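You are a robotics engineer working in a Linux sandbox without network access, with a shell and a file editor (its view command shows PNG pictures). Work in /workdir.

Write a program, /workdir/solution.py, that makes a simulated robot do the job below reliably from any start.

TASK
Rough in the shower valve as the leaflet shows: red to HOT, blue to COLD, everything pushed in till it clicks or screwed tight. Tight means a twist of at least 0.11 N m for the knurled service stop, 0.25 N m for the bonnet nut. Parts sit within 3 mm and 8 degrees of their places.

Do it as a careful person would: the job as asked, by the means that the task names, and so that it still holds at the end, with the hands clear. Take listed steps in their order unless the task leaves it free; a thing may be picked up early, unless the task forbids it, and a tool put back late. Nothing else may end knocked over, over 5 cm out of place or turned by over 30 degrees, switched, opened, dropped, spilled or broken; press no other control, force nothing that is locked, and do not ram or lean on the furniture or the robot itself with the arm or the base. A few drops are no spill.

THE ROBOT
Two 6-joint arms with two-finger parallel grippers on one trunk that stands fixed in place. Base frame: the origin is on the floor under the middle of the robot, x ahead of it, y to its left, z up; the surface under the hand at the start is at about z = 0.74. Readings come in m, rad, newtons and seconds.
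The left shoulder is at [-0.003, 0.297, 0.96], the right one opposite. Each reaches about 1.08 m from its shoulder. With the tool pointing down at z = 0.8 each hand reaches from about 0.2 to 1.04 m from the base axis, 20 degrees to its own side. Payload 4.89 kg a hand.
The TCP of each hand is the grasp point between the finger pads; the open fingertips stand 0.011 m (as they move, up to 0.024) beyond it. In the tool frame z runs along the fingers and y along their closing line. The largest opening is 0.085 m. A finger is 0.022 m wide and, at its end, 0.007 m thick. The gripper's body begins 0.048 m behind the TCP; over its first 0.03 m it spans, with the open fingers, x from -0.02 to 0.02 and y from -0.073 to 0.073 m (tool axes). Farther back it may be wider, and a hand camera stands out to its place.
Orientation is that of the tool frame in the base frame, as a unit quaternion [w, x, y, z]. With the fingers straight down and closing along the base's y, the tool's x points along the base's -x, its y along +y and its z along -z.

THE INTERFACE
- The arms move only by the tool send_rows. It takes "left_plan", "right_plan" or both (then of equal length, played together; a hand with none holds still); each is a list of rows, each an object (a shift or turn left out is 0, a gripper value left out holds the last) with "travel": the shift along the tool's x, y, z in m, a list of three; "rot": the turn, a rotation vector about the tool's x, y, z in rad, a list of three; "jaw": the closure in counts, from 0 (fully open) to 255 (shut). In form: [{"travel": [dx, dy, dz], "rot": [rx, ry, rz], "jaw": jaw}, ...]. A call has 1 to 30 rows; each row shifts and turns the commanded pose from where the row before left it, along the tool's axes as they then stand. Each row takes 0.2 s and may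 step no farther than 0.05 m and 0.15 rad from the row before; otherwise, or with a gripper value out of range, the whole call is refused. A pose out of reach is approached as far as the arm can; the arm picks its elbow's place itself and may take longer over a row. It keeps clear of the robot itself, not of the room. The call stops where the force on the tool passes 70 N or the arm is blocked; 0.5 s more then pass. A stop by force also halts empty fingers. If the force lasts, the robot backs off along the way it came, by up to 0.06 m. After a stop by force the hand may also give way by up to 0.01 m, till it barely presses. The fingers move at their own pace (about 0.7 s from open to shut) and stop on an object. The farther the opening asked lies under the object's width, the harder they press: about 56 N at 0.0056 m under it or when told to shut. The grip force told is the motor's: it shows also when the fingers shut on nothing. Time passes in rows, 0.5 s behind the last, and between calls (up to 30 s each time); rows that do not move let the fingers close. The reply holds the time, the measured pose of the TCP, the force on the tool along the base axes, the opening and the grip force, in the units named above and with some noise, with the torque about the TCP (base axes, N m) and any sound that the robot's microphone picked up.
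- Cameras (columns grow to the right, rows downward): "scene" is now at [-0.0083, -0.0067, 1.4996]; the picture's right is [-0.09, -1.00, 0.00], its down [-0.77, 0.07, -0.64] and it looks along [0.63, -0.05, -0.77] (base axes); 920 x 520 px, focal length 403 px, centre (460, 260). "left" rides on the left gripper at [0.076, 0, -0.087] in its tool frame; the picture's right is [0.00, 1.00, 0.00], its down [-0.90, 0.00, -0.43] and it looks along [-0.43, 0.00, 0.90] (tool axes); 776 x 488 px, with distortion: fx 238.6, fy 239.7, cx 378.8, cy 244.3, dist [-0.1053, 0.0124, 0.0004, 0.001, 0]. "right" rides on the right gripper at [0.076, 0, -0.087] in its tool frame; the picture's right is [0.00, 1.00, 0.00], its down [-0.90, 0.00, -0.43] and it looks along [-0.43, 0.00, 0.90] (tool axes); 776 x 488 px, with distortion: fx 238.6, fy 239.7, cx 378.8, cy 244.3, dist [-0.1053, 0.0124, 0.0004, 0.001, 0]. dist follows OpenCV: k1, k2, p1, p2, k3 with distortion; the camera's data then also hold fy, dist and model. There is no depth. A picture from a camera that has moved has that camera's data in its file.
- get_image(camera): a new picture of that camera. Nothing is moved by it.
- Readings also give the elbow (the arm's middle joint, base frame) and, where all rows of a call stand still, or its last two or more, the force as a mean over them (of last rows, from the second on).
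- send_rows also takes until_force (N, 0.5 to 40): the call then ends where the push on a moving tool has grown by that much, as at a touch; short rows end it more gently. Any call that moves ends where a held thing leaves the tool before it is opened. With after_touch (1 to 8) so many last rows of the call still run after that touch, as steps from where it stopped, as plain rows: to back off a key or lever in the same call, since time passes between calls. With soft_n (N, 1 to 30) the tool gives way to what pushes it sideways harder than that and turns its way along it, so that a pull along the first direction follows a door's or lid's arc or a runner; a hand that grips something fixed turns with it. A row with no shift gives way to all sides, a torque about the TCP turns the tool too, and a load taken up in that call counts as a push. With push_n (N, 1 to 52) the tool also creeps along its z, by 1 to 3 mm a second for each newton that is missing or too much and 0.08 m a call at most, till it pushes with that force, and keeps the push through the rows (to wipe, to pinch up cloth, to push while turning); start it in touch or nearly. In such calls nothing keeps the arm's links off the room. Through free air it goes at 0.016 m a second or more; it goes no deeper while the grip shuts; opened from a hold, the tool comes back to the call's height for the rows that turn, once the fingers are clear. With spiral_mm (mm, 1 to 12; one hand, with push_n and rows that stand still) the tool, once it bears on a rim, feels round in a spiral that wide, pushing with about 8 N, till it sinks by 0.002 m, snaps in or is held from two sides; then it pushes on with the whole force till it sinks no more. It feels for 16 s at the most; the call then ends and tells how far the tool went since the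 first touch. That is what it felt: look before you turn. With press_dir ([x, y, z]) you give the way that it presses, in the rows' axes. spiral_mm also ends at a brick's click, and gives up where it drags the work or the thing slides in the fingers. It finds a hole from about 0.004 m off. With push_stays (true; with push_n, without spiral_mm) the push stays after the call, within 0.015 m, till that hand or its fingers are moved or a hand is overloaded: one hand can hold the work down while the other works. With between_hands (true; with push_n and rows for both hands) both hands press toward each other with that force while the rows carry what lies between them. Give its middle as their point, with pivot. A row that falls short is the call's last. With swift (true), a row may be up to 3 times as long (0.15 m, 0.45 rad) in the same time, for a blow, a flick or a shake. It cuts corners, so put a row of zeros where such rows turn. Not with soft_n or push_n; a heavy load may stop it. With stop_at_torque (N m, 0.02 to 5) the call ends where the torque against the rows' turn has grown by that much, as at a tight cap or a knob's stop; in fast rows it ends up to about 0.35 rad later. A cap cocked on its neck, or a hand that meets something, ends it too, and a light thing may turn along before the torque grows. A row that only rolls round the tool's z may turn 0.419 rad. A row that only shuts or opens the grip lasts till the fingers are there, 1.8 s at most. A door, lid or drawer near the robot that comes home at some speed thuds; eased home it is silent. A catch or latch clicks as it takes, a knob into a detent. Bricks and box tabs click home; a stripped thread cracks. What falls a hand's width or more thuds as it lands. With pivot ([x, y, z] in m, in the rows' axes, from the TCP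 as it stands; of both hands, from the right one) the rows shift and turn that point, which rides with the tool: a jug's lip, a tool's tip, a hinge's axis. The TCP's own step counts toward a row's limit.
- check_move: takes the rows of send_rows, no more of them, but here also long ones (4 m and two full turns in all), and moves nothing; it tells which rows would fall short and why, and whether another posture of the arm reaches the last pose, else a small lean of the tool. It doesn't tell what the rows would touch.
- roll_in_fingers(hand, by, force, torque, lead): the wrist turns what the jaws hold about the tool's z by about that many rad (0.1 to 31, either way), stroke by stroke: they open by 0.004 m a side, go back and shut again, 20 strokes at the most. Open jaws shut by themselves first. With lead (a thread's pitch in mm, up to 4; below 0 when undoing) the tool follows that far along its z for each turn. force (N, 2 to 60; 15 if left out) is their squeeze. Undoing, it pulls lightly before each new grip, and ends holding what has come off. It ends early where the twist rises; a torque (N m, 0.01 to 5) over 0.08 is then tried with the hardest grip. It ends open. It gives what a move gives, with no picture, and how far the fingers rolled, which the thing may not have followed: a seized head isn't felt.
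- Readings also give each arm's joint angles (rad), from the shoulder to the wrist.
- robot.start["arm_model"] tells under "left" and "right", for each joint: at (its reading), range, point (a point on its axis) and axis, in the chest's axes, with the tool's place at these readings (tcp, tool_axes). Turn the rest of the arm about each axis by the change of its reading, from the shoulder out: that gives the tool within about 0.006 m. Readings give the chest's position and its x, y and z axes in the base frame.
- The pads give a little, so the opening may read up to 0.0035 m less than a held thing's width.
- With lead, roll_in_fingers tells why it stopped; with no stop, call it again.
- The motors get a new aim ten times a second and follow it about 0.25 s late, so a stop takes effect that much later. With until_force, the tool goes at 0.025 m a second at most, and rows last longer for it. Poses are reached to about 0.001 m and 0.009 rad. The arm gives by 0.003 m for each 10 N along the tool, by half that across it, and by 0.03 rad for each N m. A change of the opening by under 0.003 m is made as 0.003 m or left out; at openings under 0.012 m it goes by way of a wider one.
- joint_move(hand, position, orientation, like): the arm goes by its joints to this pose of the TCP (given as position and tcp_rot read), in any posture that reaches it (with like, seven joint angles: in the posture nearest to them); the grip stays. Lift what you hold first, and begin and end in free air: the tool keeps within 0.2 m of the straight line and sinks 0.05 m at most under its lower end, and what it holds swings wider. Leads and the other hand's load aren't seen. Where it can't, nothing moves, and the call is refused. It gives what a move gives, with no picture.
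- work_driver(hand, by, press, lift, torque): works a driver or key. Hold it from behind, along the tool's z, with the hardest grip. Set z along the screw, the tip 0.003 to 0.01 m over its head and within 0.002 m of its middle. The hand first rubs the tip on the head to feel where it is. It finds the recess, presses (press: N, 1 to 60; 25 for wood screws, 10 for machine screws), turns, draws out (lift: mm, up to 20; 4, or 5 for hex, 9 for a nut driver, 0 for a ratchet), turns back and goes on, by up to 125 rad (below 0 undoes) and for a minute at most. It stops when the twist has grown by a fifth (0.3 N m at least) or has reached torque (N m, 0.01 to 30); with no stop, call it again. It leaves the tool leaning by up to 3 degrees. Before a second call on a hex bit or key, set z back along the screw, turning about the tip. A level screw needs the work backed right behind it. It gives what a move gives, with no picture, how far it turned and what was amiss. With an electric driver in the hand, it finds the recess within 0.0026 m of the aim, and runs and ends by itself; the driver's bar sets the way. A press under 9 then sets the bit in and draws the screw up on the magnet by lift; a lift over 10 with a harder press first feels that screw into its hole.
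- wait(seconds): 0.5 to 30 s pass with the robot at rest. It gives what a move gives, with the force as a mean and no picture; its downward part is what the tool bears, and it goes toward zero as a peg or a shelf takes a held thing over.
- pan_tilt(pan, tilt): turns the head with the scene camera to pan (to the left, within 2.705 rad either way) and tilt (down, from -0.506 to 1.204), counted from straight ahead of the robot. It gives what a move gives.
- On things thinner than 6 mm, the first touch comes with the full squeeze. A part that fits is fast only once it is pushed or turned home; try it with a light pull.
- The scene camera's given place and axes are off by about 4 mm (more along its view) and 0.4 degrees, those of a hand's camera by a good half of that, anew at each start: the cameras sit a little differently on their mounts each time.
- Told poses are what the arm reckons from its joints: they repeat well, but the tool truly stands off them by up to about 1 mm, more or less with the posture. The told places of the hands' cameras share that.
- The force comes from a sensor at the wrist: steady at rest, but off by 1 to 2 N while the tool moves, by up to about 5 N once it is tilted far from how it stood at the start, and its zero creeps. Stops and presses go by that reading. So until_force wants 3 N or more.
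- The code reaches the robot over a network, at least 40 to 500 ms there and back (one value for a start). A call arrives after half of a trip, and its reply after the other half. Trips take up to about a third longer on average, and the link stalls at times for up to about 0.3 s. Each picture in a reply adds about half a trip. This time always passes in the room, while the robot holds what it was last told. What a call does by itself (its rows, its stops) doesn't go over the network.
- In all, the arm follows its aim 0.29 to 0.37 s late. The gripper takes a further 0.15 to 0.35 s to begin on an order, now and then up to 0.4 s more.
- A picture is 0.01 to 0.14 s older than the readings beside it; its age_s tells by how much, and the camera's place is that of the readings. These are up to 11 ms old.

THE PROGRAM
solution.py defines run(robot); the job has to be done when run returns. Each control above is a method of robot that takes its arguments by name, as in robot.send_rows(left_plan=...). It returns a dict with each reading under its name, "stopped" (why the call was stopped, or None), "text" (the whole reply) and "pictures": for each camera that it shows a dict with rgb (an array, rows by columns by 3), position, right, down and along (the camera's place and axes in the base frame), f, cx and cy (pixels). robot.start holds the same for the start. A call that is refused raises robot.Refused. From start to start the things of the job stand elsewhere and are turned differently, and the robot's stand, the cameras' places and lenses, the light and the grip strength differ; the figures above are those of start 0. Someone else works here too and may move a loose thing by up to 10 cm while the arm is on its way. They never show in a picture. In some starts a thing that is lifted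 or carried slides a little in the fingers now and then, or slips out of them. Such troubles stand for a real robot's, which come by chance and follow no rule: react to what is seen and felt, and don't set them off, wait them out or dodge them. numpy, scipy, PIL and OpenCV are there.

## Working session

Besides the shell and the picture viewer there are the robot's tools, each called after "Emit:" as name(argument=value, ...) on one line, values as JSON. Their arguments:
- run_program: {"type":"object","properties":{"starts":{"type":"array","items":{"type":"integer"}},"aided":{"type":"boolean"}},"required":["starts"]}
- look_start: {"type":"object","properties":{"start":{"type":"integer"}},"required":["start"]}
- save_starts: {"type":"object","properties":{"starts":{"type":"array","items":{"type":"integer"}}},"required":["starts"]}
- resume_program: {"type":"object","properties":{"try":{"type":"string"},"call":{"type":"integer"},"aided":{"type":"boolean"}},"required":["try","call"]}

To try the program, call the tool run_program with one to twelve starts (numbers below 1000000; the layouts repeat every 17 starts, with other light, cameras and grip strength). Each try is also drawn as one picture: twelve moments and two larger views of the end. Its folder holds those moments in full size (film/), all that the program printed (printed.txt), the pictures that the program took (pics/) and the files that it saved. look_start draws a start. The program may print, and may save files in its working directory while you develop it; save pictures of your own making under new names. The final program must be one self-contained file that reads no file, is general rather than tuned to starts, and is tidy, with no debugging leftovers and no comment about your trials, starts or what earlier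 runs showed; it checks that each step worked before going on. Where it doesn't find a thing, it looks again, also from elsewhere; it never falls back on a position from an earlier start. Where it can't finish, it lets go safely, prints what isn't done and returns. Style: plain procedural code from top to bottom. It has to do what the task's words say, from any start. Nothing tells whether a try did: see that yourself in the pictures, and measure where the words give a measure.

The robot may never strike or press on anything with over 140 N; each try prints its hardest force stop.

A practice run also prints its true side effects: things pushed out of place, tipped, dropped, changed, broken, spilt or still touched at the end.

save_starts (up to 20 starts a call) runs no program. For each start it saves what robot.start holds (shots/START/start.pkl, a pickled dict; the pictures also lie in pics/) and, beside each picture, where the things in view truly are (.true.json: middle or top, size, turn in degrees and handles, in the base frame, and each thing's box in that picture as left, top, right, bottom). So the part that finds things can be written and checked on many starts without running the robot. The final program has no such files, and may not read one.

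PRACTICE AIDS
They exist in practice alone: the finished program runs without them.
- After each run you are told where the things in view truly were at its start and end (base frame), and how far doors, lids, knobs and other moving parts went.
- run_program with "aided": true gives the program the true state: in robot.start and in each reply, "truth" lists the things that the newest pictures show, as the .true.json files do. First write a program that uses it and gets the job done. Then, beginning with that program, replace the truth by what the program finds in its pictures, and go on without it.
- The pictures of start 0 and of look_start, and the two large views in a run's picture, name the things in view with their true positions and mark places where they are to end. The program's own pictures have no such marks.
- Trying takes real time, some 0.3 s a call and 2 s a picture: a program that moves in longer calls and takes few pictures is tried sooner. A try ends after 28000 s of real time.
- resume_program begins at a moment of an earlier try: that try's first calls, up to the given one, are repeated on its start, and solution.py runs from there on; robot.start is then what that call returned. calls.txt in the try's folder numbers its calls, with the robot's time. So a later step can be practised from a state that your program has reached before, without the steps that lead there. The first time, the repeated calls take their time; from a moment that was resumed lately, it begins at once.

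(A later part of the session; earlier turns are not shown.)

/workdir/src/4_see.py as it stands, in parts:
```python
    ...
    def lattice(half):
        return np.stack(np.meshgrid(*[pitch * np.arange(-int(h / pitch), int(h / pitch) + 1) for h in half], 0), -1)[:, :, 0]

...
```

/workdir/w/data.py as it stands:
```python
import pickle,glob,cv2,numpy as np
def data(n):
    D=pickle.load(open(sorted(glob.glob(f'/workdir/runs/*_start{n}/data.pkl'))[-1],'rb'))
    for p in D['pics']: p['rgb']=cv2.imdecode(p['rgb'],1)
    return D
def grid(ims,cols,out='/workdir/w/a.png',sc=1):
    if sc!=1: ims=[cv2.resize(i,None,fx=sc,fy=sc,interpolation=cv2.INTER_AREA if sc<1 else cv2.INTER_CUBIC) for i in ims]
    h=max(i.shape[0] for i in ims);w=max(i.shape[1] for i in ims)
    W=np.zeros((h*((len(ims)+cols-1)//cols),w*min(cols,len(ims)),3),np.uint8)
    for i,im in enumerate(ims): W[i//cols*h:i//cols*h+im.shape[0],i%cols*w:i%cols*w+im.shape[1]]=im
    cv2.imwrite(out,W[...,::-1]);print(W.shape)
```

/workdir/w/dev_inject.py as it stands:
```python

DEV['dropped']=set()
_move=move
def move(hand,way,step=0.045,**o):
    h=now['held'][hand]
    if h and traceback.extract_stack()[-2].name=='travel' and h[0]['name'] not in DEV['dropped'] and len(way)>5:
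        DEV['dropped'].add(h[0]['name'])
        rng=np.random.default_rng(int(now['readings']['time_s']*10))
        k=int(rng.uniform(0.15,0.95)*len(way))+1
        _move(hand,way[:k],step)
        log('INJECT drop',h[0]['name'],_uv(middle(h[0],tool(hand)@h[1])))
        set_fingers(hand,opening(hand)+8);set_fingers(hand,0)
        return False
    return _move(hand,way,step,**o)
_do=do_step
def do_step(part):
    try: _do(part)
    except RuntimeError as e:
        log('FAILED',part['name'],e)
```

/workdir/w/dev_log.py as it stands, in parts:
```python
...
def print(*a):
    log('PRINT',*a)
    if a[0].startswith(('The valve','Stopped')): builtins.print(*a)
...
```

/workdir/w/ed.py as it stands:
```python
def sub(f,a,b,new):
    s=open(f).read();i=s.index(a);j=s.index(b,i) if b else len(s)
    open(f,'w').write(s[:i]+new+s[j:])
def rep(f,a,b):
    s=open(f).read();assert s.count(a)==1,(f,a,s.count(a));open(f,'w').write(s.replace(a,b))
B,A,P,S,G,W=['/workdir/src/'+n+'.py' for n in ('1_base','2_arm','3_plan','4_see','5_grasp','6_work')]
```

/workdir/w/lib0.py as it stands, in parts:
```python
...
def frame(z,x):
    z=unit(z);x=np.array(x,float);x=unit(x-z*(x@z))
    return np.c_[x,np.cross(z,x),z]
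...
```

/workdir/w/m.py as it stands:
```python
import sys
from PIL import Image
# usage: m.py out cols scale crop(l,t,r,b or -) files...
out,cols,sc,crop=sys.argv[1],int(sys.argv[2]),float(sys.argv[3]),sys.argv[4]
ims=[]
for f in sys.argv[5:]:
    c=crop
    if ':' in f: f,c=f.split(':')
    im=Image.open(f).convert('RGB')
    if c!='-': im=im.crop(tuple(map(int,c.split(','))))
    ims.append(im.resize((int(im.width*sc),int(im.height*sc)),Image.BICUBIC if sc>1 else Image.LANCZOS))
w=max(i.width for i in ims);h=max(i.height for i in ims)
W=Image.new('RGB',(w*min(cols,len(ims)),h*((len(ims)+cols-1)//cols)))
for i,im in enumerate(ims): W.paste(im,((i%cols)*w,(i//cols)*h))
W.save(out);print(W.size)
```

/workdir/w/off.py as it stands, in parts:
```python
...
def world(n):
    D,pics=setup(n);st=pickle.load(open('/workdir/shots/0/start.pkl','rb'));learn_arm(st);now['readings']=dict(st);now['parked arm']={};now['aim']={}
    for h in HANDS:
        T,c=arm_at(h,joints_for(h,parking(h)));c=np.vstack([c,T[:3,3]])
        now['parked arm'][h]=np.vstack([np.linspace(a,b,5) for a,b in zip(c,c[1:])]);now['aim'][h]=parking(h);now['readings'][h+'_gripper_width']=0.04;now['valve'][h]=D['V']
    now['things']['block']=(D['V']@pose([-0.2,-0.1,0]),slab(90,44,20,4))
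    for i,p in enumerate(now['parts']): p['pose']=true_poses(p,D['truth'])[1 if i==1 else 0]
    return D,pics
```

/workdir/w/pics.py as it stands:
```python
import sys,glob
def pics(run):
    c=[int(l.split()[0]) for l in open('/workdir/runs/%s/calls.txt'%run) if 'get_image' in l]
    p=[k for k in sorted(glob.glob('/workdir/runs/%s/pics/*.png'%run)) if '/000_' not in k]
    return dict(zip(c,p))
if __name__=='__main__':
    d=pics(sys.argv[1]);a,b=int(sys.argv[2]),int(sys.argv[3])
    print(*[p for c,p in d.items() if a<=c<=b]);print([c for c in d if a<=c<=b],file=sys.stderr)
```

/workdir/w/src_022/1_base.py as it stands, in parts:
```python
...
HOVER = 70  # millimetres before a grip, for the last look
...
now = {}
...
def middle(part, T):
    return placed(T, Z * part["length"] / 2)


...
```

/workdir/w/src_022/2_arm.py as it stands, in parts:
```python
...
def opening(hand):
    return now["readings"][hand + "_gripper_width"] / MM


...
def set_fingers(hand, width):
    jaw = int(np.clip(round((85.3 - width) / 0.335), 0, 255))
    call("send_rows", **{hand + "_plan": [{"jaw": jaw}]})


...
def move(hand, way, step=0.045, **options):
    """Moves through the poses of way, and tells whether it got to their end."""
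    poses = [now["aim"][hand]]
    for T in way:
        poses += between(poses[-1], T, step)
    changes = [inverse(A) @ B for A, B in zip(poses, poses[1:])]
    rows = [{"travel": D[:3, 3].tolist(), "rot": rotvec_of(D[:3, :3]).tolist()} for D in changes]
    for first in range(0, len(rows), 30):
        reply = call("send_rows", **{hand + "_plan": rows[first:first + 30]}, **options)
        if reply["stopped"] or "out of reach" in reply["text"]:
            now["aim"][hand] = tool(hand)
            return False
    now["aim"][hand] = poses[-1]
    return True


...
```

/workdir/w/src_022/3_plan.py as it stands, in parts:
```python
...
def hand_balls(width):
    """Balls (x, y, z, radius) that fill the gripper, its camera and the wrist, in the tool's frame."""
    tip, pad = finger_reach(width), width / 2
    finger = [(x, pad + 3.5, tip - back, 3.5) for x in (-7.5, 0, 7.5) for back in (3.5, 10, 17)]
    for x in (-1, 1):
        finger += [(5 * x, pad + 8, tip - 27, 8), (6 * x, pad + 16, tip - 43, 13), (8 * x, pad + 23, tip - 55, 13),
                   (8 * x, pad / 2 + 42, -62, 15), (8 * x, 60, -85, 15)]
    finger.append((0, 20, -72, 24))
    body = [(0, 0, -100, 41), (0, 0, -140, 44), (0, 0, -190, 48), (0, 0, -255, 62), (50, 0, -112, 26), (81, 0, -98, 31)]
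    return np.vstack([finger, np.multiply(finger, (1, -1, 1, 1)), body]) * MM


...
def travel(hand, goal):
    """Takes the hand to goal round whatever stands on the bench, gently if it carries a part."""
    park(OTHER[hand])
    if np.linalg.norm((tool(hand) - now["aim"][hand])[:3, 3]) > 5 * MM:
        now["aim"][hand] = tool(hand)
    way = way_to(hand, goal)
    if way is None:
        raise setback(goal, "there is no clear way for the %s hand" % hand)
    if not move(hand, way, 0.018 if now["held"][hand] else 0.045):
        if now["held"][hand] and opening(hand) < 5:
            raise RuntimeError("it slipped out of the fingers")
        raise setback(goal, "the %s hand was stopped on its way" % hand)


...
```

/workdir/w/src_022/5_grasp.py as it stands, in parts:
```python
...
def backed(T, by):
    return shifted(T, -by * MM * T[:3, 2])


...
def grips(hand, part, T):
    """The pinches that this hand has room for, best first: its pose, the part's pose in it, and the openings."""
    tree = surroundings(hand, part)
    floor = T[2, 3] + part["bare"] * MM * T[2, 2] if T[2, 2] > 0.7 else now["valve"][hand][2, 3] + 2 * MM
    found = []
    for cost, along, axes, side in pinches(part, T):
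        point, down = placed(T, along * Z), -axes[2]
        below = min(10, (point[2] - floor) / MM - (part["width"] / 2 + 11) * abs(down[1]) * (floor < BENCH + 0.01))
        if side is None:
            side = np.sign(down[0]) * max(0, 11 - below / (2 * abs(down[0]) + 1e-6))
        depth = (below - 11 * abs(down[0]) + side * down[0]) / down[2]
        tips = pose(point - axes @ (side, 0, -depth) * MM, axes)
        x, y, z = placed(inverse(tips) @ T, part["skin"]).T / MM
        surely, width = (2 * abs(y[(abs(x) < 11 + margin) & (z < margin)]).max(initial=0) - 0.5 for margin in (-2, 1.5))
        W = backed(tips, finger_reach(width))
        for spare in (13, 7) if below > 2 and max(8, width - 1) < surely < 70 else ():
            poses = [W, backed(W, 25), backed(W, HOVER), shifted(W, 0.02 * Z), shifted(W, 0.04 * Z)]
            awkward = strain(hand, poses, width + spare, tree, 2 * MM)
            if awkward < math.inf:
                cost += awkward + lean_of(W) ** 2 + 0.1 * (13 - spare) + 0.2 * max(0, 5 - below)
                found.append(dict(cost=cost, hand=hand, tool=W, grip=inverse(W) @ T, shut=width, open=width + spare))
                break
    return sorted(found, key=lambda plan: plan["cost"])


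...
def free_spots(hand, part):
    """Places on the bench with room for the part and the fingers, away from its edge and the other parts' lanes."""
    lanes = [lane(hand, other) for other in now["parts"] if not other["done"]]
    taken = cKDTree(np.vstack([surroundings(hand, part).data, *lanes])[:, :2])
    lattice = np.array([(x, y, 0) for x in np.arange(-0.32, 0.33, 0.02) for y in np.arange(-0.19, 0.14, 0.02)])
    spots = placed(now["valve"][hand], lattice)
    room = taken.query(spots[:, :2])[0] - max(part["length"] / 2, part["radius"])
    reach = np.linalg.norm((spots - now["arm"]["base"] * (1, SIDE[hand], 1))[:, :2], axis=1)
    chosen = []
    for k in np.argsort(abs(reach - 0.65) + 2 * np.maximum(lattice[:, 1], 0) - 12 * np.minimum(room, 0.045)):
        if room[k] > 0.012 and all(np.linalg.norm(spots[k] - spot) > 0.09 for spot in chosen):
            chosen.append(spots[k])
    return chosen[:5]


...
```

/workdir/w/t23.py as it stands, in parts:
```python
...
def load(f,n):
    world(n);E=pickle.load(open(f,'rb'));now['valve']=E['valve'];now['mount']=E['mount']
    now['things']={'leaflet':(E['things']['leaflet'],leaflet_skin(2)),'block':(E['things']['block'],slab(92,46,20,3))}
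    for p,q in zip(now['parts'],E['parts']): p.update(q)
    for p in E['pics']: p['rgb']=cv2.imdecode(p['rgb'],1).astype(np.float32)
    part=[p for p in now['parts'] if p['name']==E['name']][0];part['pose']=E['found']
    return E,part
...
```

View /workdir/w/o.png

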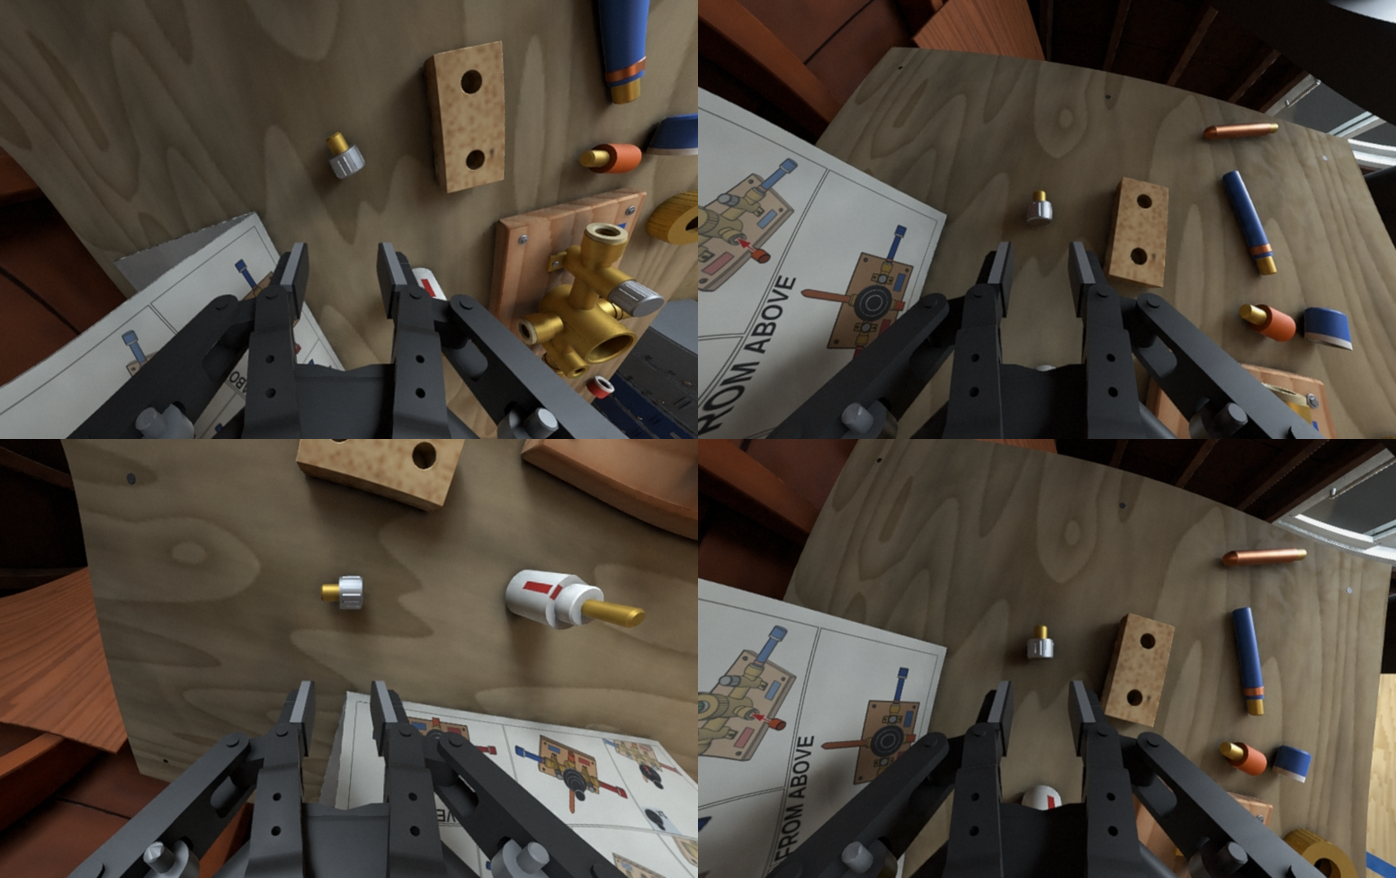

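```bash
cd /workdir && grep -h "look_closely valve cart" runs/022_start53/log.txt runs/021_start36/log.txt runs/016_start19/log.txt | cut -c1-150; ls runs/022_start53/film; python - <<'E'
import json
for t in json.load(open('/workdir/shots/2/pics/000_scene.true.json')):
    if 'cart' in str(t): print(t)
E
ls shots/2/pics; python w/m.py w/o.png 2 2.2 - start0/pics/000_scene.png:280,20,600,300 start0/pics/000_scene.png:600,20,920,300
```

```text
#141 look_closely valve cartridge 0.7 [ -59. -149.   40.] 1.0  err [-1.   1.   0.1]
#147 look_closely valve cartridge 0.7 [ -59. -148.   39.] 1.0  err [-1.   1.1 -0.6]
#135 look_closely valve cartridge right 0.76 [ 766.3 -199.7  780.2] 1
00_0s.png
01_23s.png
02_79s.png
03_115s.png
04_166s.png
05_305s.png
06_395s.png
07_611s.png
08_782s.png
09_973s.png
10_1335s.png
11_1408s.png
000_left.json
000_left.png
000_left.true.json
000_right.json
000_right.png
000_right.true.json
000_scene.json
000_scene.png
000_scene.true.json
(1408, 616)
```

View /workdir/w/o.png

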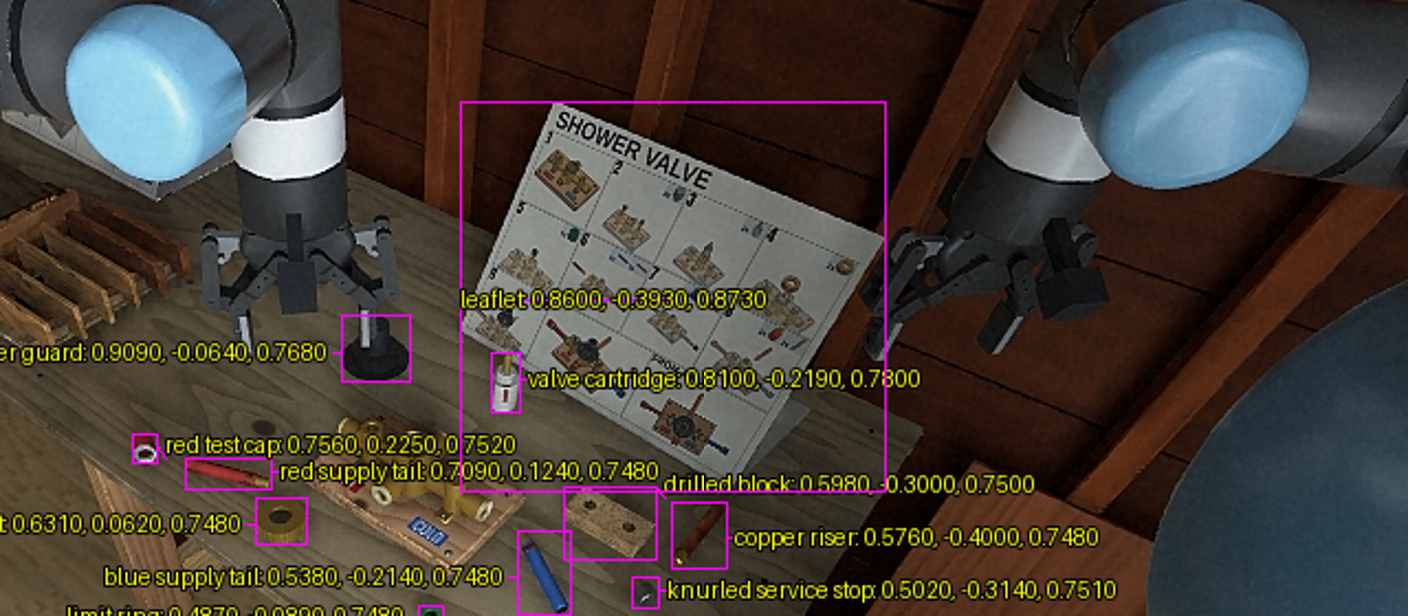

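View /workdir/runs/022_start53/film/06_395s.png

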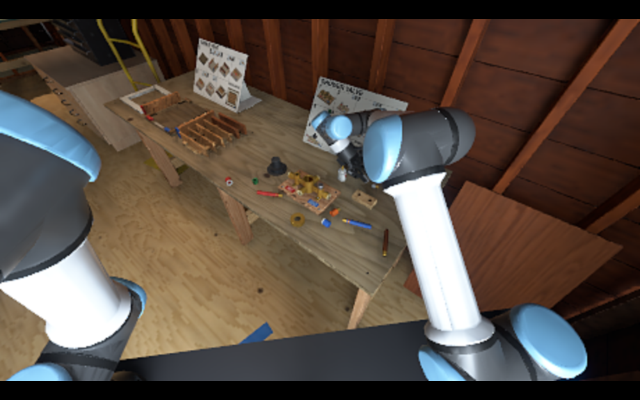

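```bash
cd /workdir && cat > solution.py <<'E'
import numpy as np
def run(robot):
    print(robot.start['right_contact_force'],robot.start['right_moment'])
    for k in range(12):
        r=robot.send_rows(right_plan=[{"travel":[0,0,0.002]},{},{}])
        print(k,r['stopped'],r['right_position'],r['right_contact_force'],r['right_moment'])
        if np.linalg.norm(r['right_contact_force'])>15: break
    r=robot.get_image(camera='scene')
    print([t for t in r['truth'] if 'cart' in t['name']])
E
```

```text
(no output)
```

Emit:
resume_program(try="022_start53", call=103, aided=true)

```text
start 53: the program ran to its end; ended at 411 s after 13 calls; force stops 0; side effects: sv cartridge is still touched; picture: runs/023_start53/film.png
truly, at the start (base frame, m): valve cartridge middle [0.768, -0.201, 0.78], turned 36.0 degrees; red supply tail middle [0.706, 0.104, 0.748], turned 163.0 degrees; red test cap middle [0.797, 0.275, 0.752], turned 112.0 degrees; knurled service stop middle [0.76, -0.118, 0.751], turned -112.0 degrees; blue supply tail middle [0.522, -0.212, 0.748], turned -25.0 degrees; blue test cap middle [0.534, -0.101, 0.752], turned -51.0 degrees; knurled service stop middle [0.704, -0.304, 0.751], turned -81.0 degrees; copper riser middle [0.433, -0.294, 0.748], turned 69.0 degrees; blanking plug middle [0.583, -0.143, 0.752], turned -147.0 degrees; bonnet nut middle [0.563, 0.002, 0.748], turned -70.0 degrees; limit ring middle [0.787, 0.166, 0.748], turned -8.0 degrees; plaster guard middle [0.862, 0.074, 0.768], turned 176.0 degrees; drilled block middle [0.633, -0.265, 0.75], turned -135.0 degrees
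truly, at the end (base frame, m): valve cartridge middle [0.766, -0.206, 0.781], turned 36.0 degrees; red supply tail middle [0.706, 0.104, 0.748], turned 163.0 degrees; red test cap middle [0.797, 0.275, 0.752], turned 112.0 degrees; knurled service stop middle [0.696, -0.328, 0.751], turned -120.0 degrees; blue supply tail middle [0.522, -0.212, 0.748], turned -25.0 degrees; blue test cap middle [0.534, -0.101, 0.752], turned -51.0 degrees; knurled service stop middle [0.661, -0.095, 0.809], turned -165.0 degrees; copper riser middle [0.433, -0.294, 0.748], turned 69.0 degrees; blanking plug middle [0.583, -0.143, 0.752], turned -147.0 degrees; bonnet nut middle [0.563, 0.002, 0.748], turned -70.0 degrees; limit ring middle [0.787, 0.166, 0.748], turned -8.0 degrees; plaster guard middle [0.862, 0.074, 0.768], turned 176.0 degrees; drilled block middle [0.633, -0.265, 0.75], turned -135.0 degrees; leaflet middle [0.986, -0.275, 0.873], turned -132.0 degrees
[0.8, 1.4, -1.2] [-0.19, 0.1, -0.11]
0 None [0.7244, -0.2787, 0.8038] [0.9, 0.9, -0.8] [-0.11, 0.1, -0.14]
1 None [0.7233, -0.2802, 0.8017] [0.3, 0.3, -0.5] [-0.03, 0.02, -0.14]
2 None [0.7224, -0.2808, 0.8005] [0.7, 0.6, -0.8] [-0.09, 0.09, -0.15]
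3 None [0.7218, -0.2826, 0.7992] [0.4, 0.8, -0.9] [-0.11, 0.05, -0.1]
4 None [0.7212, -0.2832, 0.7987] [1.5, 0.5, 0.8] [0.07, 0.06, -0.2]
5 None [0.7209, -0.2841, 0.7979] [1.7, 1.7, 4.0] [0.3, -0.05, -0.17]
6 None [0.7207, -0.2846, 0.7976] [1.6, 2.3, 5.4] [0.39, -0.13, -0.13]
7 None [0.7208, -0.2859, 0.7973] [1.3, 2.4, 8.0] [0.61, -0.29, -0.14]
8 None [0.7203, -0.2868, 0.7968] [1.4, 2.7, 10.1] [0.76, -0.4, -0.09]
9 None [0.7199, -0.2879, 0.7964] [1.5, 3.4, 11.4] [0.8, -0.45, -0.06]
10 None [0.7195, -0.2889, 0.7957] [1.2, 3.5, 14.5] [1.08, -0.6, -0.04]
11 None [0.7192, -0.2903, 0.7952] [2.0, 2.6, 16.8] [1.35, -0.63, -0.18]
[{'name': 'valve cartridge', 'centre': [0.766, -0.206, 0.781], 'size': [0.036, 0.032, 0.08], 'yaw': 36.0, 'tilt': 6, 'foot_top_z': [0.739, 0.824]}]
```

```bash
cd /workdir && cat > solution.py <<'E'
import numpy as np
def run(robot):
    for k in range(2):
        robot.send_rows(left_plan=[{"rot":[0,0,-np.pi/8]}]*4)
        r=robot.get_image(camera='scene')
E
```

```text
(no output)
```

Emit:
run_program(starts=[0], aided=true)

```text
start 0: the program ran to its end; ended at 3 s after 4 calls; force stops 0; side effects: none; picture: runs/024_start0/film.png
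truly, at the start (base frame, m): valve cartridge middle [0.81, -0.219, 0.78], turned -3.0 degrees; red supply tail middle [0.709, 0.124, 0.748], turned 157.0 degrees; red test cap middle [0.756, 0.225, 0.752], turned 102.0 degrees; knurled service stop middle [0.379, -0.323, 0.751], turned -46.0 degrees; blue supply tail middle [0.538, -0.214, 0.748], turned -77.0 degrees; blue test cap middle [0.396, -0.219, 0.752], turned -21.0 degrees; knurled service stop middle [0.502, -0.314, 0.751], turned 16.0 degrees; copper riser middle [0.576, -0.4, 0.748], turned 45.0 degrees; blanking plug middle [0.413, -0.119, 0.752], turned -111.0 degrees; bonnet nut middle [0.631, 0.062, 0.748], turned -56.0 degrees; limit ring middle [0.487, -0.089, 0.748], turned -177.0 degrees; plaster guard middle [0.909, -0.064, 0.768], turned 120.0 degrees; drilled block middle [0.598, -0.3, 0.75], turned -135.0 degrees; leaflet middle [0.86, -0.393, 0.873], turned -139.0 degrees
truly, at the end (base frame, m): valve cartridge middle [0.81, -0.219, 0.78], turned -3.0 degrees; red supply tail middle [0.709, 0.124, 0.748], turned 157.0 degrees; red test cap middle [0.756, 0.225, 0.752], turned 102.0 degrees; knurled service stop middle [0.379, -0.323, 0.751], turned -46.0 degrees; blue supply tail middle [0.538, -0.214, 0.748], turned -77.0 degrees; blue test cap middle [0.396, -0.219, 0.752], turned -21.0 degrees; knurled service stop middle [0.502, -0.314, 0.751], turned 16.0 degrees; copper riser middle [0.576, -0.4, 0.748], turned 45.0 degrees; blanking plug middle [0.413, -0.119, 0.752], turned -111.0 degrees; bonnet nut middle [0.631, 0.062, 0.748], turned -56.0 degrees; limit ring middle [0.487, -0.089, 0.748], turned -177.0 degrees; plaster guard middle [0.909, -0.064, 0.768], turned 120.0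 degrees; drilled block middle [0.598, -0.3, 0.75], turned -135.0 degrees; leaflet middle [0.86, -0.393, 0.873], turned -139.0 degrees
```

```bash
cd /workdir && set -- $(python w/pics.py 024_start0 0 9); python w/m.py w/o.png 2 3 - $1:330,50,510,210 $2:330,50,510,210
```

```text
(1080, 480)[2, 4]
```

View /workdir/w/o.png

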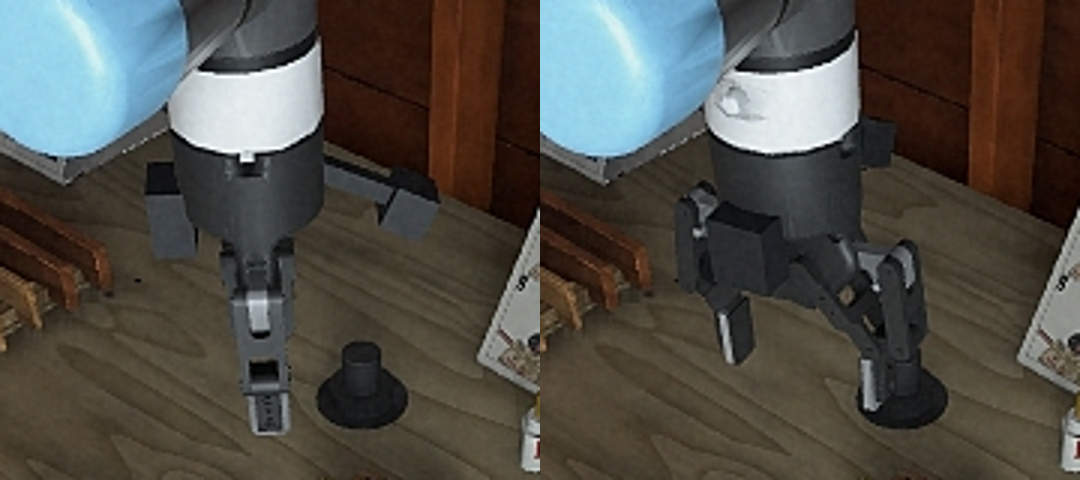

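```bash
cd /workdir && python - <<'E'
exec(open('w/ed.py').read())
rep(P,'''    finger.append((0, 20, -72, 24))
''','''    half = finger + [(0, 20, -72, 24), (-43, 7, -92, 20), (-43, 7, -110, 20)]
''')
rep(P,'''np.vstack([finger, np.multiply(finger, (1, -1, 1, 1)), body])''','''np.vstack([half, np.multiply(half, (1, -1, 1, 1)), body])''')
rep(P,'''that fill the gripper, its camera and the wrist, in the tool's frame.''','''in the tool's frame that fill the gripper, its camera, the box opposite and the wrist.''')
rep(G,'''backed(W, 25), backed(W, HOVER)''','''backed(W, 23), backed(W, 46), backed(W, HOVER)''')
# a part that has left the fingers is known from the reply
rep(A,'''        if reply["stopped"] or "out of reach" in reply["text"]:
''','''        if reply["stopped"] or "out of reach" in reply["text"]:
''')
rep(P,'''        if now["held"][hand] and opening(hand) < 5:
            raise RuntimeError("it slipped out of the fingers")
''','''        if now["held"][hand]:
            set_fingers(hand, 0)
            if opening(hand) < 5:
                raise RuntimeError("it slipped out of the fingers")
''')
rep(G,'''    chosen = []
    for k in np.argsort(abs(reach - 0.65) + 2 * np.maximum(lattice[:, 1], 0) - 12 * np.minimum(room, 0.045)):
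''','''    far = np.linalg.norm(spots - part["last_seen"], axis=1)
    chosen = []
    for k in np.argsort(abs(reach - 0.65) + 0.6 * far + 2 * np.maximum(lattice[:, 1], 0) - 12 * np.minimum(room, 0.045)):
''')
E
sed -n 277,288p src/1_base.py; cat w/t10.py
```

```text
def new_part(name, kind, own, home, axis):
    faces = turned(PROFILES[kind], own=own)
    paints = [paint for paint in PAINT if PAINT[paint] in faces[:, 10] and paint not in ("bore", "dark")]
    part = dict(KINDS[kind], name=name, kind=kind, own=own, faces=faces, paints=paints,
                length=max(p[0] for p in PROFILES[kind]) * MM, radius=max(p[1] for p in PROFILES[kind]) * MM,
                home=pose(np.multiply(home, MM), axes_along(axis, -Y if axis[2] else Z)),
                pose=None, score=0, troubles=0, tumbled=False, missing=False, on_valve=False, done=False)
    part["skin"], part["coat"] = skin(faces)
    part["spots"], part["weights"] = aspects(part)
    return part


from off import *
import off
LW=[None];_l=low_way
def _lw(*a): LW[0]=_l(*a);return LW[0]
off.low_way=_lw
class Ok(Exception): pass
def _ok(*a): raise Ok
off.set_fingers=_ok
def do(part,aside,o):
    pl=(None if aside else plan_direct(part,'left')) or plan_aside(part,'left')
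    if not pl: o.append(part['kind']+' NONE|');return True
    h=pl['hand'];grip=pl['grip'];end=pl['goal']@inverse(grip)
    now['aim'][h]=shifted(pl['tool'],0.04*Z);now['held'][h]=(part,grip);now['readings'][h+'_gripper_width']=pl['shut']*MM
    w=way_to(h,shifted(end,pl['goal'][:3,2]*(part['free']+12)*MM if pl['home'] else 0.03*Z));lw=LW[0];now['held'][h]=None
    if w and not(lw and lw[0] is w[0]): o.append(part['kind']+' HIGH%d'%bool(lw))
    if pl['cost']>(1.6 if part['kind']=='stop' else 0.5) or not pl['home'] or not w: o.append('%s %s %.1f w%d %d/%d%s%s%s|'%(part['kind'][:3],h[0],pl['cost'],pl['shut'],round(lean_of(pl['tool'])/DEG),round(lean_of(end)/DEG),'' if pl['home'] else ' ASIDE' if aside else ' RELAY',' NARROW'*int(pl['open']-pl['shut']<10),'' if w else ' NOWAY'))
    T=pl['goal'];part['pose']=resting(part,middle(part,T),heading_of(T[:3,2]),0) if lies(T) and not pl['home'] else T
    return pl['home']
flip=''
for n in map(int,sys.argv[1:]):
    world(n);o=[n];t=time.time()
    for part in now['parts']:
        for k in range(4):
            q=hindrance(part,'left')
            if q: do(q,True,o)
            elif do(part,False,o): break
        if part['name']==flip:
            continue
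        part.update(pose=now['valve']['left']@part['home'],on_valve=True,done=True)
        try: press_end(part,5)
        except Ok: pass
        except RuntimeError: o.append(part['kind']+' NOPRESS')
    print(*o,round(time.time()-t),flush=True)
```

```bash
cd /workdir/w && python - <<'E'
exec(open('ed.py').read())
rep('off.py',"[1 if i==1 else 0]\n","[1 if i==1 else 0];p['last_seen']=middle(p,p['pose'])\n")
E
(timeout 560 python t10.py 17 18 19 20 21 22 23 24 > a.txt 2>&1 &) ; timeout 560 python t10.py 25 26 27 28 29 30 31 32 > b.txt 2>&1; sleep 20; cat a.txt b.txt
```

```text
17 sto l 2.1 w21 31/60| 52
18 55
19 sto l 1.4 w28 0/0 RELAY| gua l 0.1 w37 15/15 ASIDE| plu l 0.2 w23 15/15 ASIDE| 70
20 sto l 1.7 w21 30/60| sto l 0.6 w21 30/30 RELAY| plu l 1.1 w23 18/25| 61
21 sto l 1.1 w28 0/0 RELAY| cap l 0.8 w24 10/10| gua l 0.0 w37 0/0 ASIDE| 71
22 sto l 0.7 w11 0/0 RELAY| gua l 1.2 w37 45/45| 62
23 gua l 1.0 w37 30/30| 63
25 47
26 plu l 0.8 w39 0/0 ASIDE| gua l 1.5 w37 45/45| 50
27 sto l 0.7 w11 0/0 RELAY| nut l 0.7 w53 30/30| tai l 1.8 w15 10/10| plu l 0.0 w23 0/0 ASIDE| riser HIGH0 riser NOPRESS 68
28 plu l 0.0 w23 0/0 ASIDE| gua l 1.2 w37 45/45| 49
29 sto l 0.2 w21 15/15 RELAY| gua l 0.6 w37 30/30| 77
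30 plu l 0.0 w23 0/0 ASIDE| gua l 0.8 w37 30/30| 56
31 cap l 0.0 w24 0/0 ASIDE| 53
32 sto l 0.6 w11 0/0 RELAY| rin l 1.1 w23 30/30| 64
```

```bash
cd /workdir && tail -1 w/a.txt; cat src/*.py w/dev_log.py w/dev_inject.py > solution.py; mkdir -p w/src_025; cp src/*.py w/src_025/
```

```text
23 gua l 1.0 w37 30/30| 63
```

Emit:
run_program(starts=[35,36,37,39,40,43], aided=true)

```text
start 35: the program ran to its end; ended at 2856 s after 944 calls; force stops 0; side effects: none; picture: runs/025_start35/film.png
truly, at the start (base frame, m): valve cartridge middle [0.56, -0.169, 0.78], turned -30.0 degrees; red supply tail middle [0.77, 0.118, 0.748], turned 164.0 degrees; red test cap middle [0.818, 0.245, 0.752], turned 154.0 degrees; knurled service stop middle [0.888, 0.0, 0.751], turned -13.0 degrees; blue supply tail middle [0.478, -0.074, 0.748], turned -36.0 degrees; blue test cap middle [0.423, -0.193, 0.752], turned -46.0 degrees; knurled service stop middle [0.48, -0.227, 0.751], turned 141.0 degrees; copper riser middle [0.659, -0.392, 0.748], turned 70.0 degrees; blanking plug middle [0.546, -0.001, 0.752], turned -108.0 degrees; bonnet nut middle [0.81, 0.037, 0.748], turned -66.0 degrees; limit ring middle [0.827, -0.124, 0.748], turned 17.0 degrees; plaster guard middle [0.933, 0.123, 0.768], turned -126.0 degrees; drilled block middle [0.633, -0.265, 0.75], turned -135.0 degrees
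truly, at the end (base frame, m): valve cartridge middle [0.702, -0.051, 0.82], turned -135.0 degrees; red supply tail middle [0.802, 0.045, 0.782], turned 135.0 degrees; red test cap middle [0.837, 0.08, 0.782], turned 135.0 degrees; knurled service stop middle [0.746, -0.011, 0.809], turned -47.0 degrees; blue supply tail middle [0.605, -0.151, 0.782], turned -45.0 degrees; blue test cap middle [0.57, -0.186, 0.782], turned -45.0 degrees; knurled service stop middle [0.661, -0.095, 0.809], turned -75.0 degrees; copper riser middle [0.772, -0.121, 0.782], turned 45.0 degrees; blanking plug middle [0.661, -0.01, 0.782], turned -136.0 degrees; bonnet nut middle [0.704, -0.053, 0.818], turned 40.0 degrees; limit ring middle [0.703, -0.053, 0.842], turned -52.0 degrees; plaster guard middle [0.614, -0.408, 0.769], turned 71.0 degrees; drilled block middle [0.633, -0.265, 0.75], turned -135.0 degrees

start 36: the program ran to its end; ended at 3390 s after 1141 calls; force stops 1, the hardest at 70 N; side effects: none; picture: runs/025_start36/film.png
truly, at the start (base frame, m): valve cartridge middle [0.768, -0.201, 0.78], turned 36.0 degrees; red supply tail middle [0.706, 0.104, 0.748], turned 163.0 degrees; red test cap middle [0.797, 0.275, 0.752], turned 112.0 degrees; knurled service stop middle [0.76, -0.118, 0.751], turned -112.0 degrees; blue supply tail middle [0.522, -0.212, 0.748], turned -25.0 degrees; blue test cap middle [0.534, -0.101, 0.752], turned -51.0 degrees; knurled service stop middle [0.704, -0.304, 0.751], turned -81.0 degrees; copper riser middle [0.433, -0.294, 0.748], turned 69.0 degrees; blanking plug middle [0.583, -0.143, 0.752], turned -147.0 degrees; bonnet nut middle [0.563, 0.002, 0.748], turned -70.0 degrees; limit ring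 middle [0.787, 0.166, 0.748], turned -8.0 degrees; plaster guard middle [0.862, 0.074, 0.768], turned 176.0 degrees; drilled block middle [0.633, -0.265, 0.75], turned -135.0 degrees
truly, at the end (base frame, m): valve cartridge middle [0.703, -0.051, 0.82], turned -135.0 degrees; red supply tail middle [0.802, 0.046, 0.782], turned 135.0 degrees; red test cap middle [0.837, 0.08, 0.782], turned -45.0 degrees; knurled service stop middle [0.746, -0.01, 0.809], turned -32.0 degrees; blue supply tail middle [0.605, -0.151, 0.782], turned -45.0 degrees; blue test cap middle [0.57, -0.186, 0.782], turned 135.0 degrees; knurled service stop middle [0.661, -0.095, 0.809], turned 134.0 degrees; copper riser middle [0.772, -0.121, 0.782], turned 45.0 degrees; blanking plug middle [0.661, -0.01, 0.782], turned 48.0 degrees; bonnet nut middle [0.704, -0.053, 0.818], turned 153.0 degrees; limit ring middle [0.704, -0.053, 0.842], turned -46.0 degrees; plaster guard middle [0.615, -0.405, 0.769], turned 124.0 degrees; drilled block middle [0.633, -0.265, 0.75], turned -135.0 degrees

start 37: the program ran to its end; ended at 3562 s after 1196 calls; force stops 2, the hardest at 75 N; side effects: gable vent leaflet was pushed out of place; picture: runs/025_start37/film.png
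truly, at the start (base frame, m): valve cartridge middle [0.576, 0.461, 0.78], turned -163.0 degrees; red supply tail middle [0.477, 0.575, 0.748], turned 178.0 degrees; red test cap middle [0.36, 0.742, 0.752], turned 155.0 degrees; knurled service stop middle [0.542, 0.311, 0.751], turned 50.0 degrees; blue supply tail middle [0.454, 0.17, 0.748], turned 23.0 degrees; blue test cap middle [0.383, 0.073, 0.752], turned 3.0 degrees; knurled service stop middle [0.315, 0.347, 0.751], turned -48.0 degrees; copper riser middle [0.655, 0.124, 0.748], turned 130.0 degrees; blanking plug middle [0.282, 0.265, 0.752], turned -68.0 degrees; bonnet nut middle [0.292, 0.553, 0.748], turned -113.0 degrees; limit ring middle [0.33, 0.433, 0.748], turned 0.0 degrees; plaster guard middle [0.518, 0.715, 0.768], turned 37.0 degrees; leaflet middle [0.757, 0.492, 0.873], turned -103.0 degrees; drilled block middle [0.535, 0.21, 0.75], turned -90.0 degrees
truly, at the end (base frame, m): red supply tail middle [0.435, 0.549, 0.782], turned 0.0 degrees; knurled service stop middle [0.435, 0.35, 0.809], turned 52.0 degrees; blue supply tail middle [0.435, 0.271, 0.782], turned 0.0 degrees; blue test cap middle [0.435, 0.222, 0.782], turned 0.0 degrees; knurled service stop middle [0.435, 0.47, 0.809], turned -178.0 degrees; copper riser middle [0.532, 0.41, 0.782], turned 90.0 degrees; blanking plug middle [0.375, 0.41, 0.782], turned -90.0 degrees; bonnet nut middle [0.435, 0.41, 0.818], turned -132.0 degrees; plaster guard middle [0.594, 0.524, 0.769], turned 122.0 degrees

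start 39: the program ran to its end; ended at 3583 s after 1213 calls; force stops 0; side effects: none; picture: runs/025_start39/film.png
truly, at the start (base frame, m): valve cartridge middle [0.789, -0.275, 0.78], turned 64.0 degrees; red supply tail middle [0.881, 0.134, 0.748], turned 153.0 degrees; red test cap middle [0.802, 0.09, 0.752], turned 138.0 degrees; knurled service stop middle [0.632, -0.162, 0.751], turned -139.0 degrees; blue supply tail middle [0.551, -0.275, 0.748], turned -52.0 degrees; blue test cap middle [0.568, -0.149, 0.752], turned -25.0 degrees; knurled service stop middle [0.865, -0.135, 0.751], turned 116.0 degrees; copper riser middle [0.717, -0.438, 0.748], turned 14.0 degrees; blanking plug middle [0.615, -0.057, 0.752], turned -129.0 degrees; bonnet nut middle [0.717, 0.083, 0.748], turned 114.0 degrees; limit ring middle [0.609, -0.286, 0.748], turned 125.0 degrees; plaster guard middle [1.057, 0.137, 0.768], turned 169.0 degrees; drilled block middle [0.668, -0.3, 0.75], turned -135.0 degrees
truly, at the end (base frame, m): valve cartridge middle [0.738, -0.087, 0.82], turned -134.0 degrees; red supply tail middle [0.837, 0.01, 0.782], turned 135.0 degrees; red test cap middle [0.872, 0.045, 0.782], turned -45.0 degrees; knurled service stop middle [0.781, -0.046, 0.809], turned 31.0 degrees; blue supply tail middle [0.641, -0.187, 0.782], turned -45.0 degrees; blue test cap middle [0.606, -0.221, 0.782], turned -45.0 degrees; knurled service stop middle [0.697, -0.131, 0.809], turned 81.0 degrees; copper riser middle [0.807, -0.157, 0.782], turned 45.0 degrees; blanking plug middle [0.696, -0.046, 0.782], turned -134.0 degrees; bonnet nut middle [0.739, -0.088, 0.818], turned -16.0 degrees; limit ring middle [0.739, -0.088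, 0.842], turned -91.0 degrees; plaster guard middle [0.645, -0.451, 0.769], turned 81.0 degrees; drilled block middle [0.668, -0.3, 0.75], turned -134.0 degrees

start 40: the program ran to its end; ended at 3490 s after 1226 calls; force stops 0; side effects: sv hot on the floor; picture: runs/025_start40/film.png
truly, at the start (base frame, m): valve cartridge middle [0.653, 0.066, 0.78], turned -70.0 degrees; red supply tail middle [0.727, 0.147, 0.748], turned 143.0 degrees; red test cap middle [0.823, 0.16, 0.752], turned 150.0 degrees; knurled service stop middle [0.587, -0.185, 0.751], turned -72.0 degrees; blue supply tail middle [0.588, -0.081, 0.748], turned -18.0 degrees; blue test cap middle [0.433, -0.129, 0.752], turned -18.0 degrees; knurled service stop middle [0.5, -0.231, 0.751], turned 126.0 degrees; copper riser middle [0.595, -0.265, 0.748], turned 47.0 degrees; blanking plug middle [0.569, 0.012, 0.752], turned -143.0 degrees; bonnet nut middle [0.78, -0.141, 0.748], turned -153.0 degrees; limit ring middle [0.914, -0.099, 0.748], turned 114.0 degrees; plaster guard middle [1.032, 0.076, 0.768], turned 152.0 degrees; drilled block middle [0.668, -0.23, 0.75], turned -135.0 degrees; leaflet middle [0.915, -0.31, 0.873], turned -140.0 degrees
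truly, at the end (base frame, m): red supply tail middle [0.514, 0.314, 0.008], turned -24.0 degrees; red test cap middle [0.875, 0.105, 0.753], turned 135.0 degrees; knurled service stop middle [0.697, -0.06, 0.809], turned -142.0 degrees; blue supply tail middle [0.641, -0.116, 0.782], turned 135.0 degrees; blue test cap middle [0.606, -0.151, 0.782], turned -45.0 degrees; knurled service stop middle [0.781, 0.025, 0.809], turned 137.0 degrees; copper riser middle [0.807, -0.086, 0.782], turned -135.0 degrees; blanking plug middle [0.696, 0.025, 0.782], turned 52.0 degrees; plaster guard middle [0.739, -0.018, 0.839], turned 143.0 degrees

start 43: the program ran to its end; ended at 3481 s after 1275 calls; force stops 0; side effects: none; picture: runs/025_start43/film.png
truly, at the start (base frame, m): valve cartridge middle [0.9, 0.362, 0.78], turned -102.0 degrees; red supply tail middle [0.748, 0.15, 0.748], turned 124.0 degrees; red test cap middle [0.887, 0.217, 0.752], turned 139.0 degrees; knurled service stop middle [0.734, -0.157, 0.751], turned 169.0 degrees; blue supply tail middle [0.503, -0.15, 0.748], turned -65.0 degrees; blue test cap middle [0.483, -0.063, 0.752], turned -43.0 degrees; knurled service stop middle [0.435, -0.23, 0.751], turned -68.0 degrees; copper riser middle [0.572, -0.288, 0.748], turned 47.0 degrees; blanking plug middle [0.631, -0.105, 0.752], turned -168.0 degrees; bonnet nut middle [0.888, 0.048, 0.748], turned -16.0 degrees; limit ring middle [0.604, -0.173, 0.748], turned -77.0 degrees; plaster guard middle [1.065, 0.094, 0.768], turned -88.0 degrees; drilled block middle [0.668, -0.23, 0.75], turned -135.0 degrees; leaflet middle [0.883, -0.272, 0.873], turned -134.0 degrees
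truly, at the end (base frame, m): valve cartridge middle [0.985, 0.189, 0.756], turned -90.0 degrees; red supply tail middle [0.837, 0.081, 0.782], turned 135.0 degrees; red test cap middle [0.872, 0.116, 0.782], turned 135.0 degrees; knurled service stop middle [0.697, -0.06, 0.809], turned 101.0 degrees; blue supply tail middle [0.641, -0.116, 0.782], turned 135.0 degrees; blue test cap middle [0.606, -0.151, 0.782], turned -45.0 degrees; knurled service stop middle [0.781, 0.025, 0.809], turned -12.0 degrees; copper riser middle [0.807, -0.086, 0.782], turned 45.0 degrees; blanking plug middle [0.696, 0.025, 0.783], turned 47.0 degrees; bonnet nut middle [0.556, -0.016, 0.767], turned 90.0 degrees; plaster guard middle [0.739, -0.018, 0.839], turned -105.0 degrees
```

```bash
cd /workdir; grep "FAILED\|Traceback\|Error" runs/025*/log.txt | cut -c1-120; for n in 35 36; do awk '/INJECT drop plaster/{f=1} f' runs/025_start$n/log.txt | grep -v "changed by as much" | sed 's/  */ /g;s/\.\( \|]\)/\1/g' | grep -i "guard\|pick_up\|PRINT" | tail -22 | cut -c1-170; echo; done
```

```text
runs/025_start35/log.txt:#943 FAILED plaster guard the plaster guard could not be fitted
runs/025_start36/log.txt:#1140 FAILED plaster guard the plaster guard could not be fitted
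runs/025_start37/log.txt:#473 FAILED valve cartridge the valve cartridge could not be fitted
runs/025_start37/log.txt:#709 FAILED limit ring the limit ring could not be fitted
runs/025_start37/log.txt:#1195 FAILED plaster guard the plaster guard could not be fitted
runs/025_start39/log.txt:#1211 FAILED plaster guard the plaster guard could not be fitted
runs/025_start40/log.txt:#697 FAILED red supply tail the red supply tail could not be fitted
runs/025_start40/log.txt:#1034 FAILED red test cap the red test cap could not be fitted
runs/025_start43/log.txt:#545 FAILED valve cartridge the valve cartridge could not be fitted
runs/025_start43/log.txt:#805 FAILED bonnet nut the bonnet nut could not be fitted
runs/025_start43/log.txt:#933 FAILED limit ring the limit ring could not be fitted
#761 measure_anyhow plaster guard at [137 -18 20] 0.63 0.90 [218 -76 29] 117 true [217 -77 29] 116
#761 search plaster guard True
#761 look_closely plaster guard 1 [218 -76 29] -0.4 T err [-0.3 0.8 -0.3]
#761 pick_up right ASIDE [-320 -188 45] 0.0 cost 4.8 lean 23/13 w 37.5+13
#784 measure_anyhow plaster guard at [-320 -188 45] 0.52 0.13 none true [-315 -186 29] 116
#827 measure_anyhow plaster guard at [297 208 28] 0.16 0.03 none true [-315 -186 29] 116
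#836 measure_anyhow plaster guard at [177 226 28] 0.16 0.10 none true [-315 -186 29] 116
#845 measure_anyhow plaster guard at [523 171 28] 0.16 0.04 none true [-315 -186 29] 116
#851 measure_anyhow plaster guard at [-443 -240 28] 0.51 0.23 none true [-315 -186 29] 116
#851 search plaster guard False
#851 PRINT plaster guard: the plaster guard is nowhere to be seen
#860 measure_anyhow plaster guard at [-320 -188 45] 0.47 0.15 none true [-315 -186 29] 116
#892 measure_anyhow plaster guard at [-454 166 28] 0.20 0.09 none true [-315 -186 29] 116
#892 search plaster guard False
#892 PRINT plaster guard: the plaster guard is nowhere to be seen
#901 measure_anyhow plaster guard at [-320 -188 45] 0.51 0.28 none true [-315 -186 29] 116
#933 measure_anyhow plaster guard at [-448 188 28] 0.20 0.11 none true [-315 -186 29] 116
#943 measure_anyhow plaster guard at [-516 -164 28] 0.29 0.11 none true [-315 -186 29] 116
#943 search plaster guard False
#943 PRINT plaster guard: the plaster guard is nowhere to be seen
#943 FAILED plaster guard the plaster guard could not be fitted
#944 PRINT Not done: plaster guard

#978 measure_anyhow plaster guard at [523 168 28] 0.17 0.06 none true [-324 -193 29] 116
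#987 measure_anyhow plaster guard at [-369 228 28] 0.22 0.04 none true [-324 -193 29] 116
#987 search plaster guard False
#987 PRINT plaster guard: the plaster guard is nowhere to be seen
#996 measure_anyhow plaster guard at [-320 -189 45] 0.56 0.13 none true [-324 -193 29] 116
#1028 measure_anyhow plaster guard at [-448 187 28] 0.24 0.06 none true [-324 -193 29] 116
#1028 search plaster guard False
#1028 PRINT plaster guard: the plaster guard is nowhere to be seen
#1037 measure_anyhow plaster guard at [-320 -189 45] 0.56 0.57 [-324 -194 27] 114 true [-324 -193 29] 116
#1037 search plaster guard True
#1037 look_closely plaster guard 1 [-324 -194 27] -0.4 T err [ 0.5 -0.4 -2 ]
#1037 pick_up right ASIDE [-320 -189 45] 0.0 cost 3.1 lean 15/8 w 37.5+13
#1060 measure_anyhow plaster guard at [-320 -189 45] 0.57 0.14 none true [-312 -186 29] 116
#1103 measure_anyhow plaster guard at [267 209 28] 0.18 0.12 none true [-312 -186 29] 116
#1112 measure_anyhow plaster guard at [182 215 28] 0.19 0.14 none true [-312 -186 29] 116
#1121 measure_anyhow plaster guard at [520 169 28] 0.16 0.04 none true [-312 -186 29] 116
#1131 measure_anyhow plaster guard at [-542 -223 28] 0.28 0.12 none true [-312 -186 29] 116
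#1140 measure_anyhow plaster guard at [-370 214 28] 0.25 0.13 none true [-312 -186 29] 116
#1140 search plaster guard False
#1140 PRINT plaster guard: the plaster guard is nowhere to be seen
#1140 FAILED plaster guard the plaster guard could not be fitted
#1141 PRINT Not done: plaster guard
```

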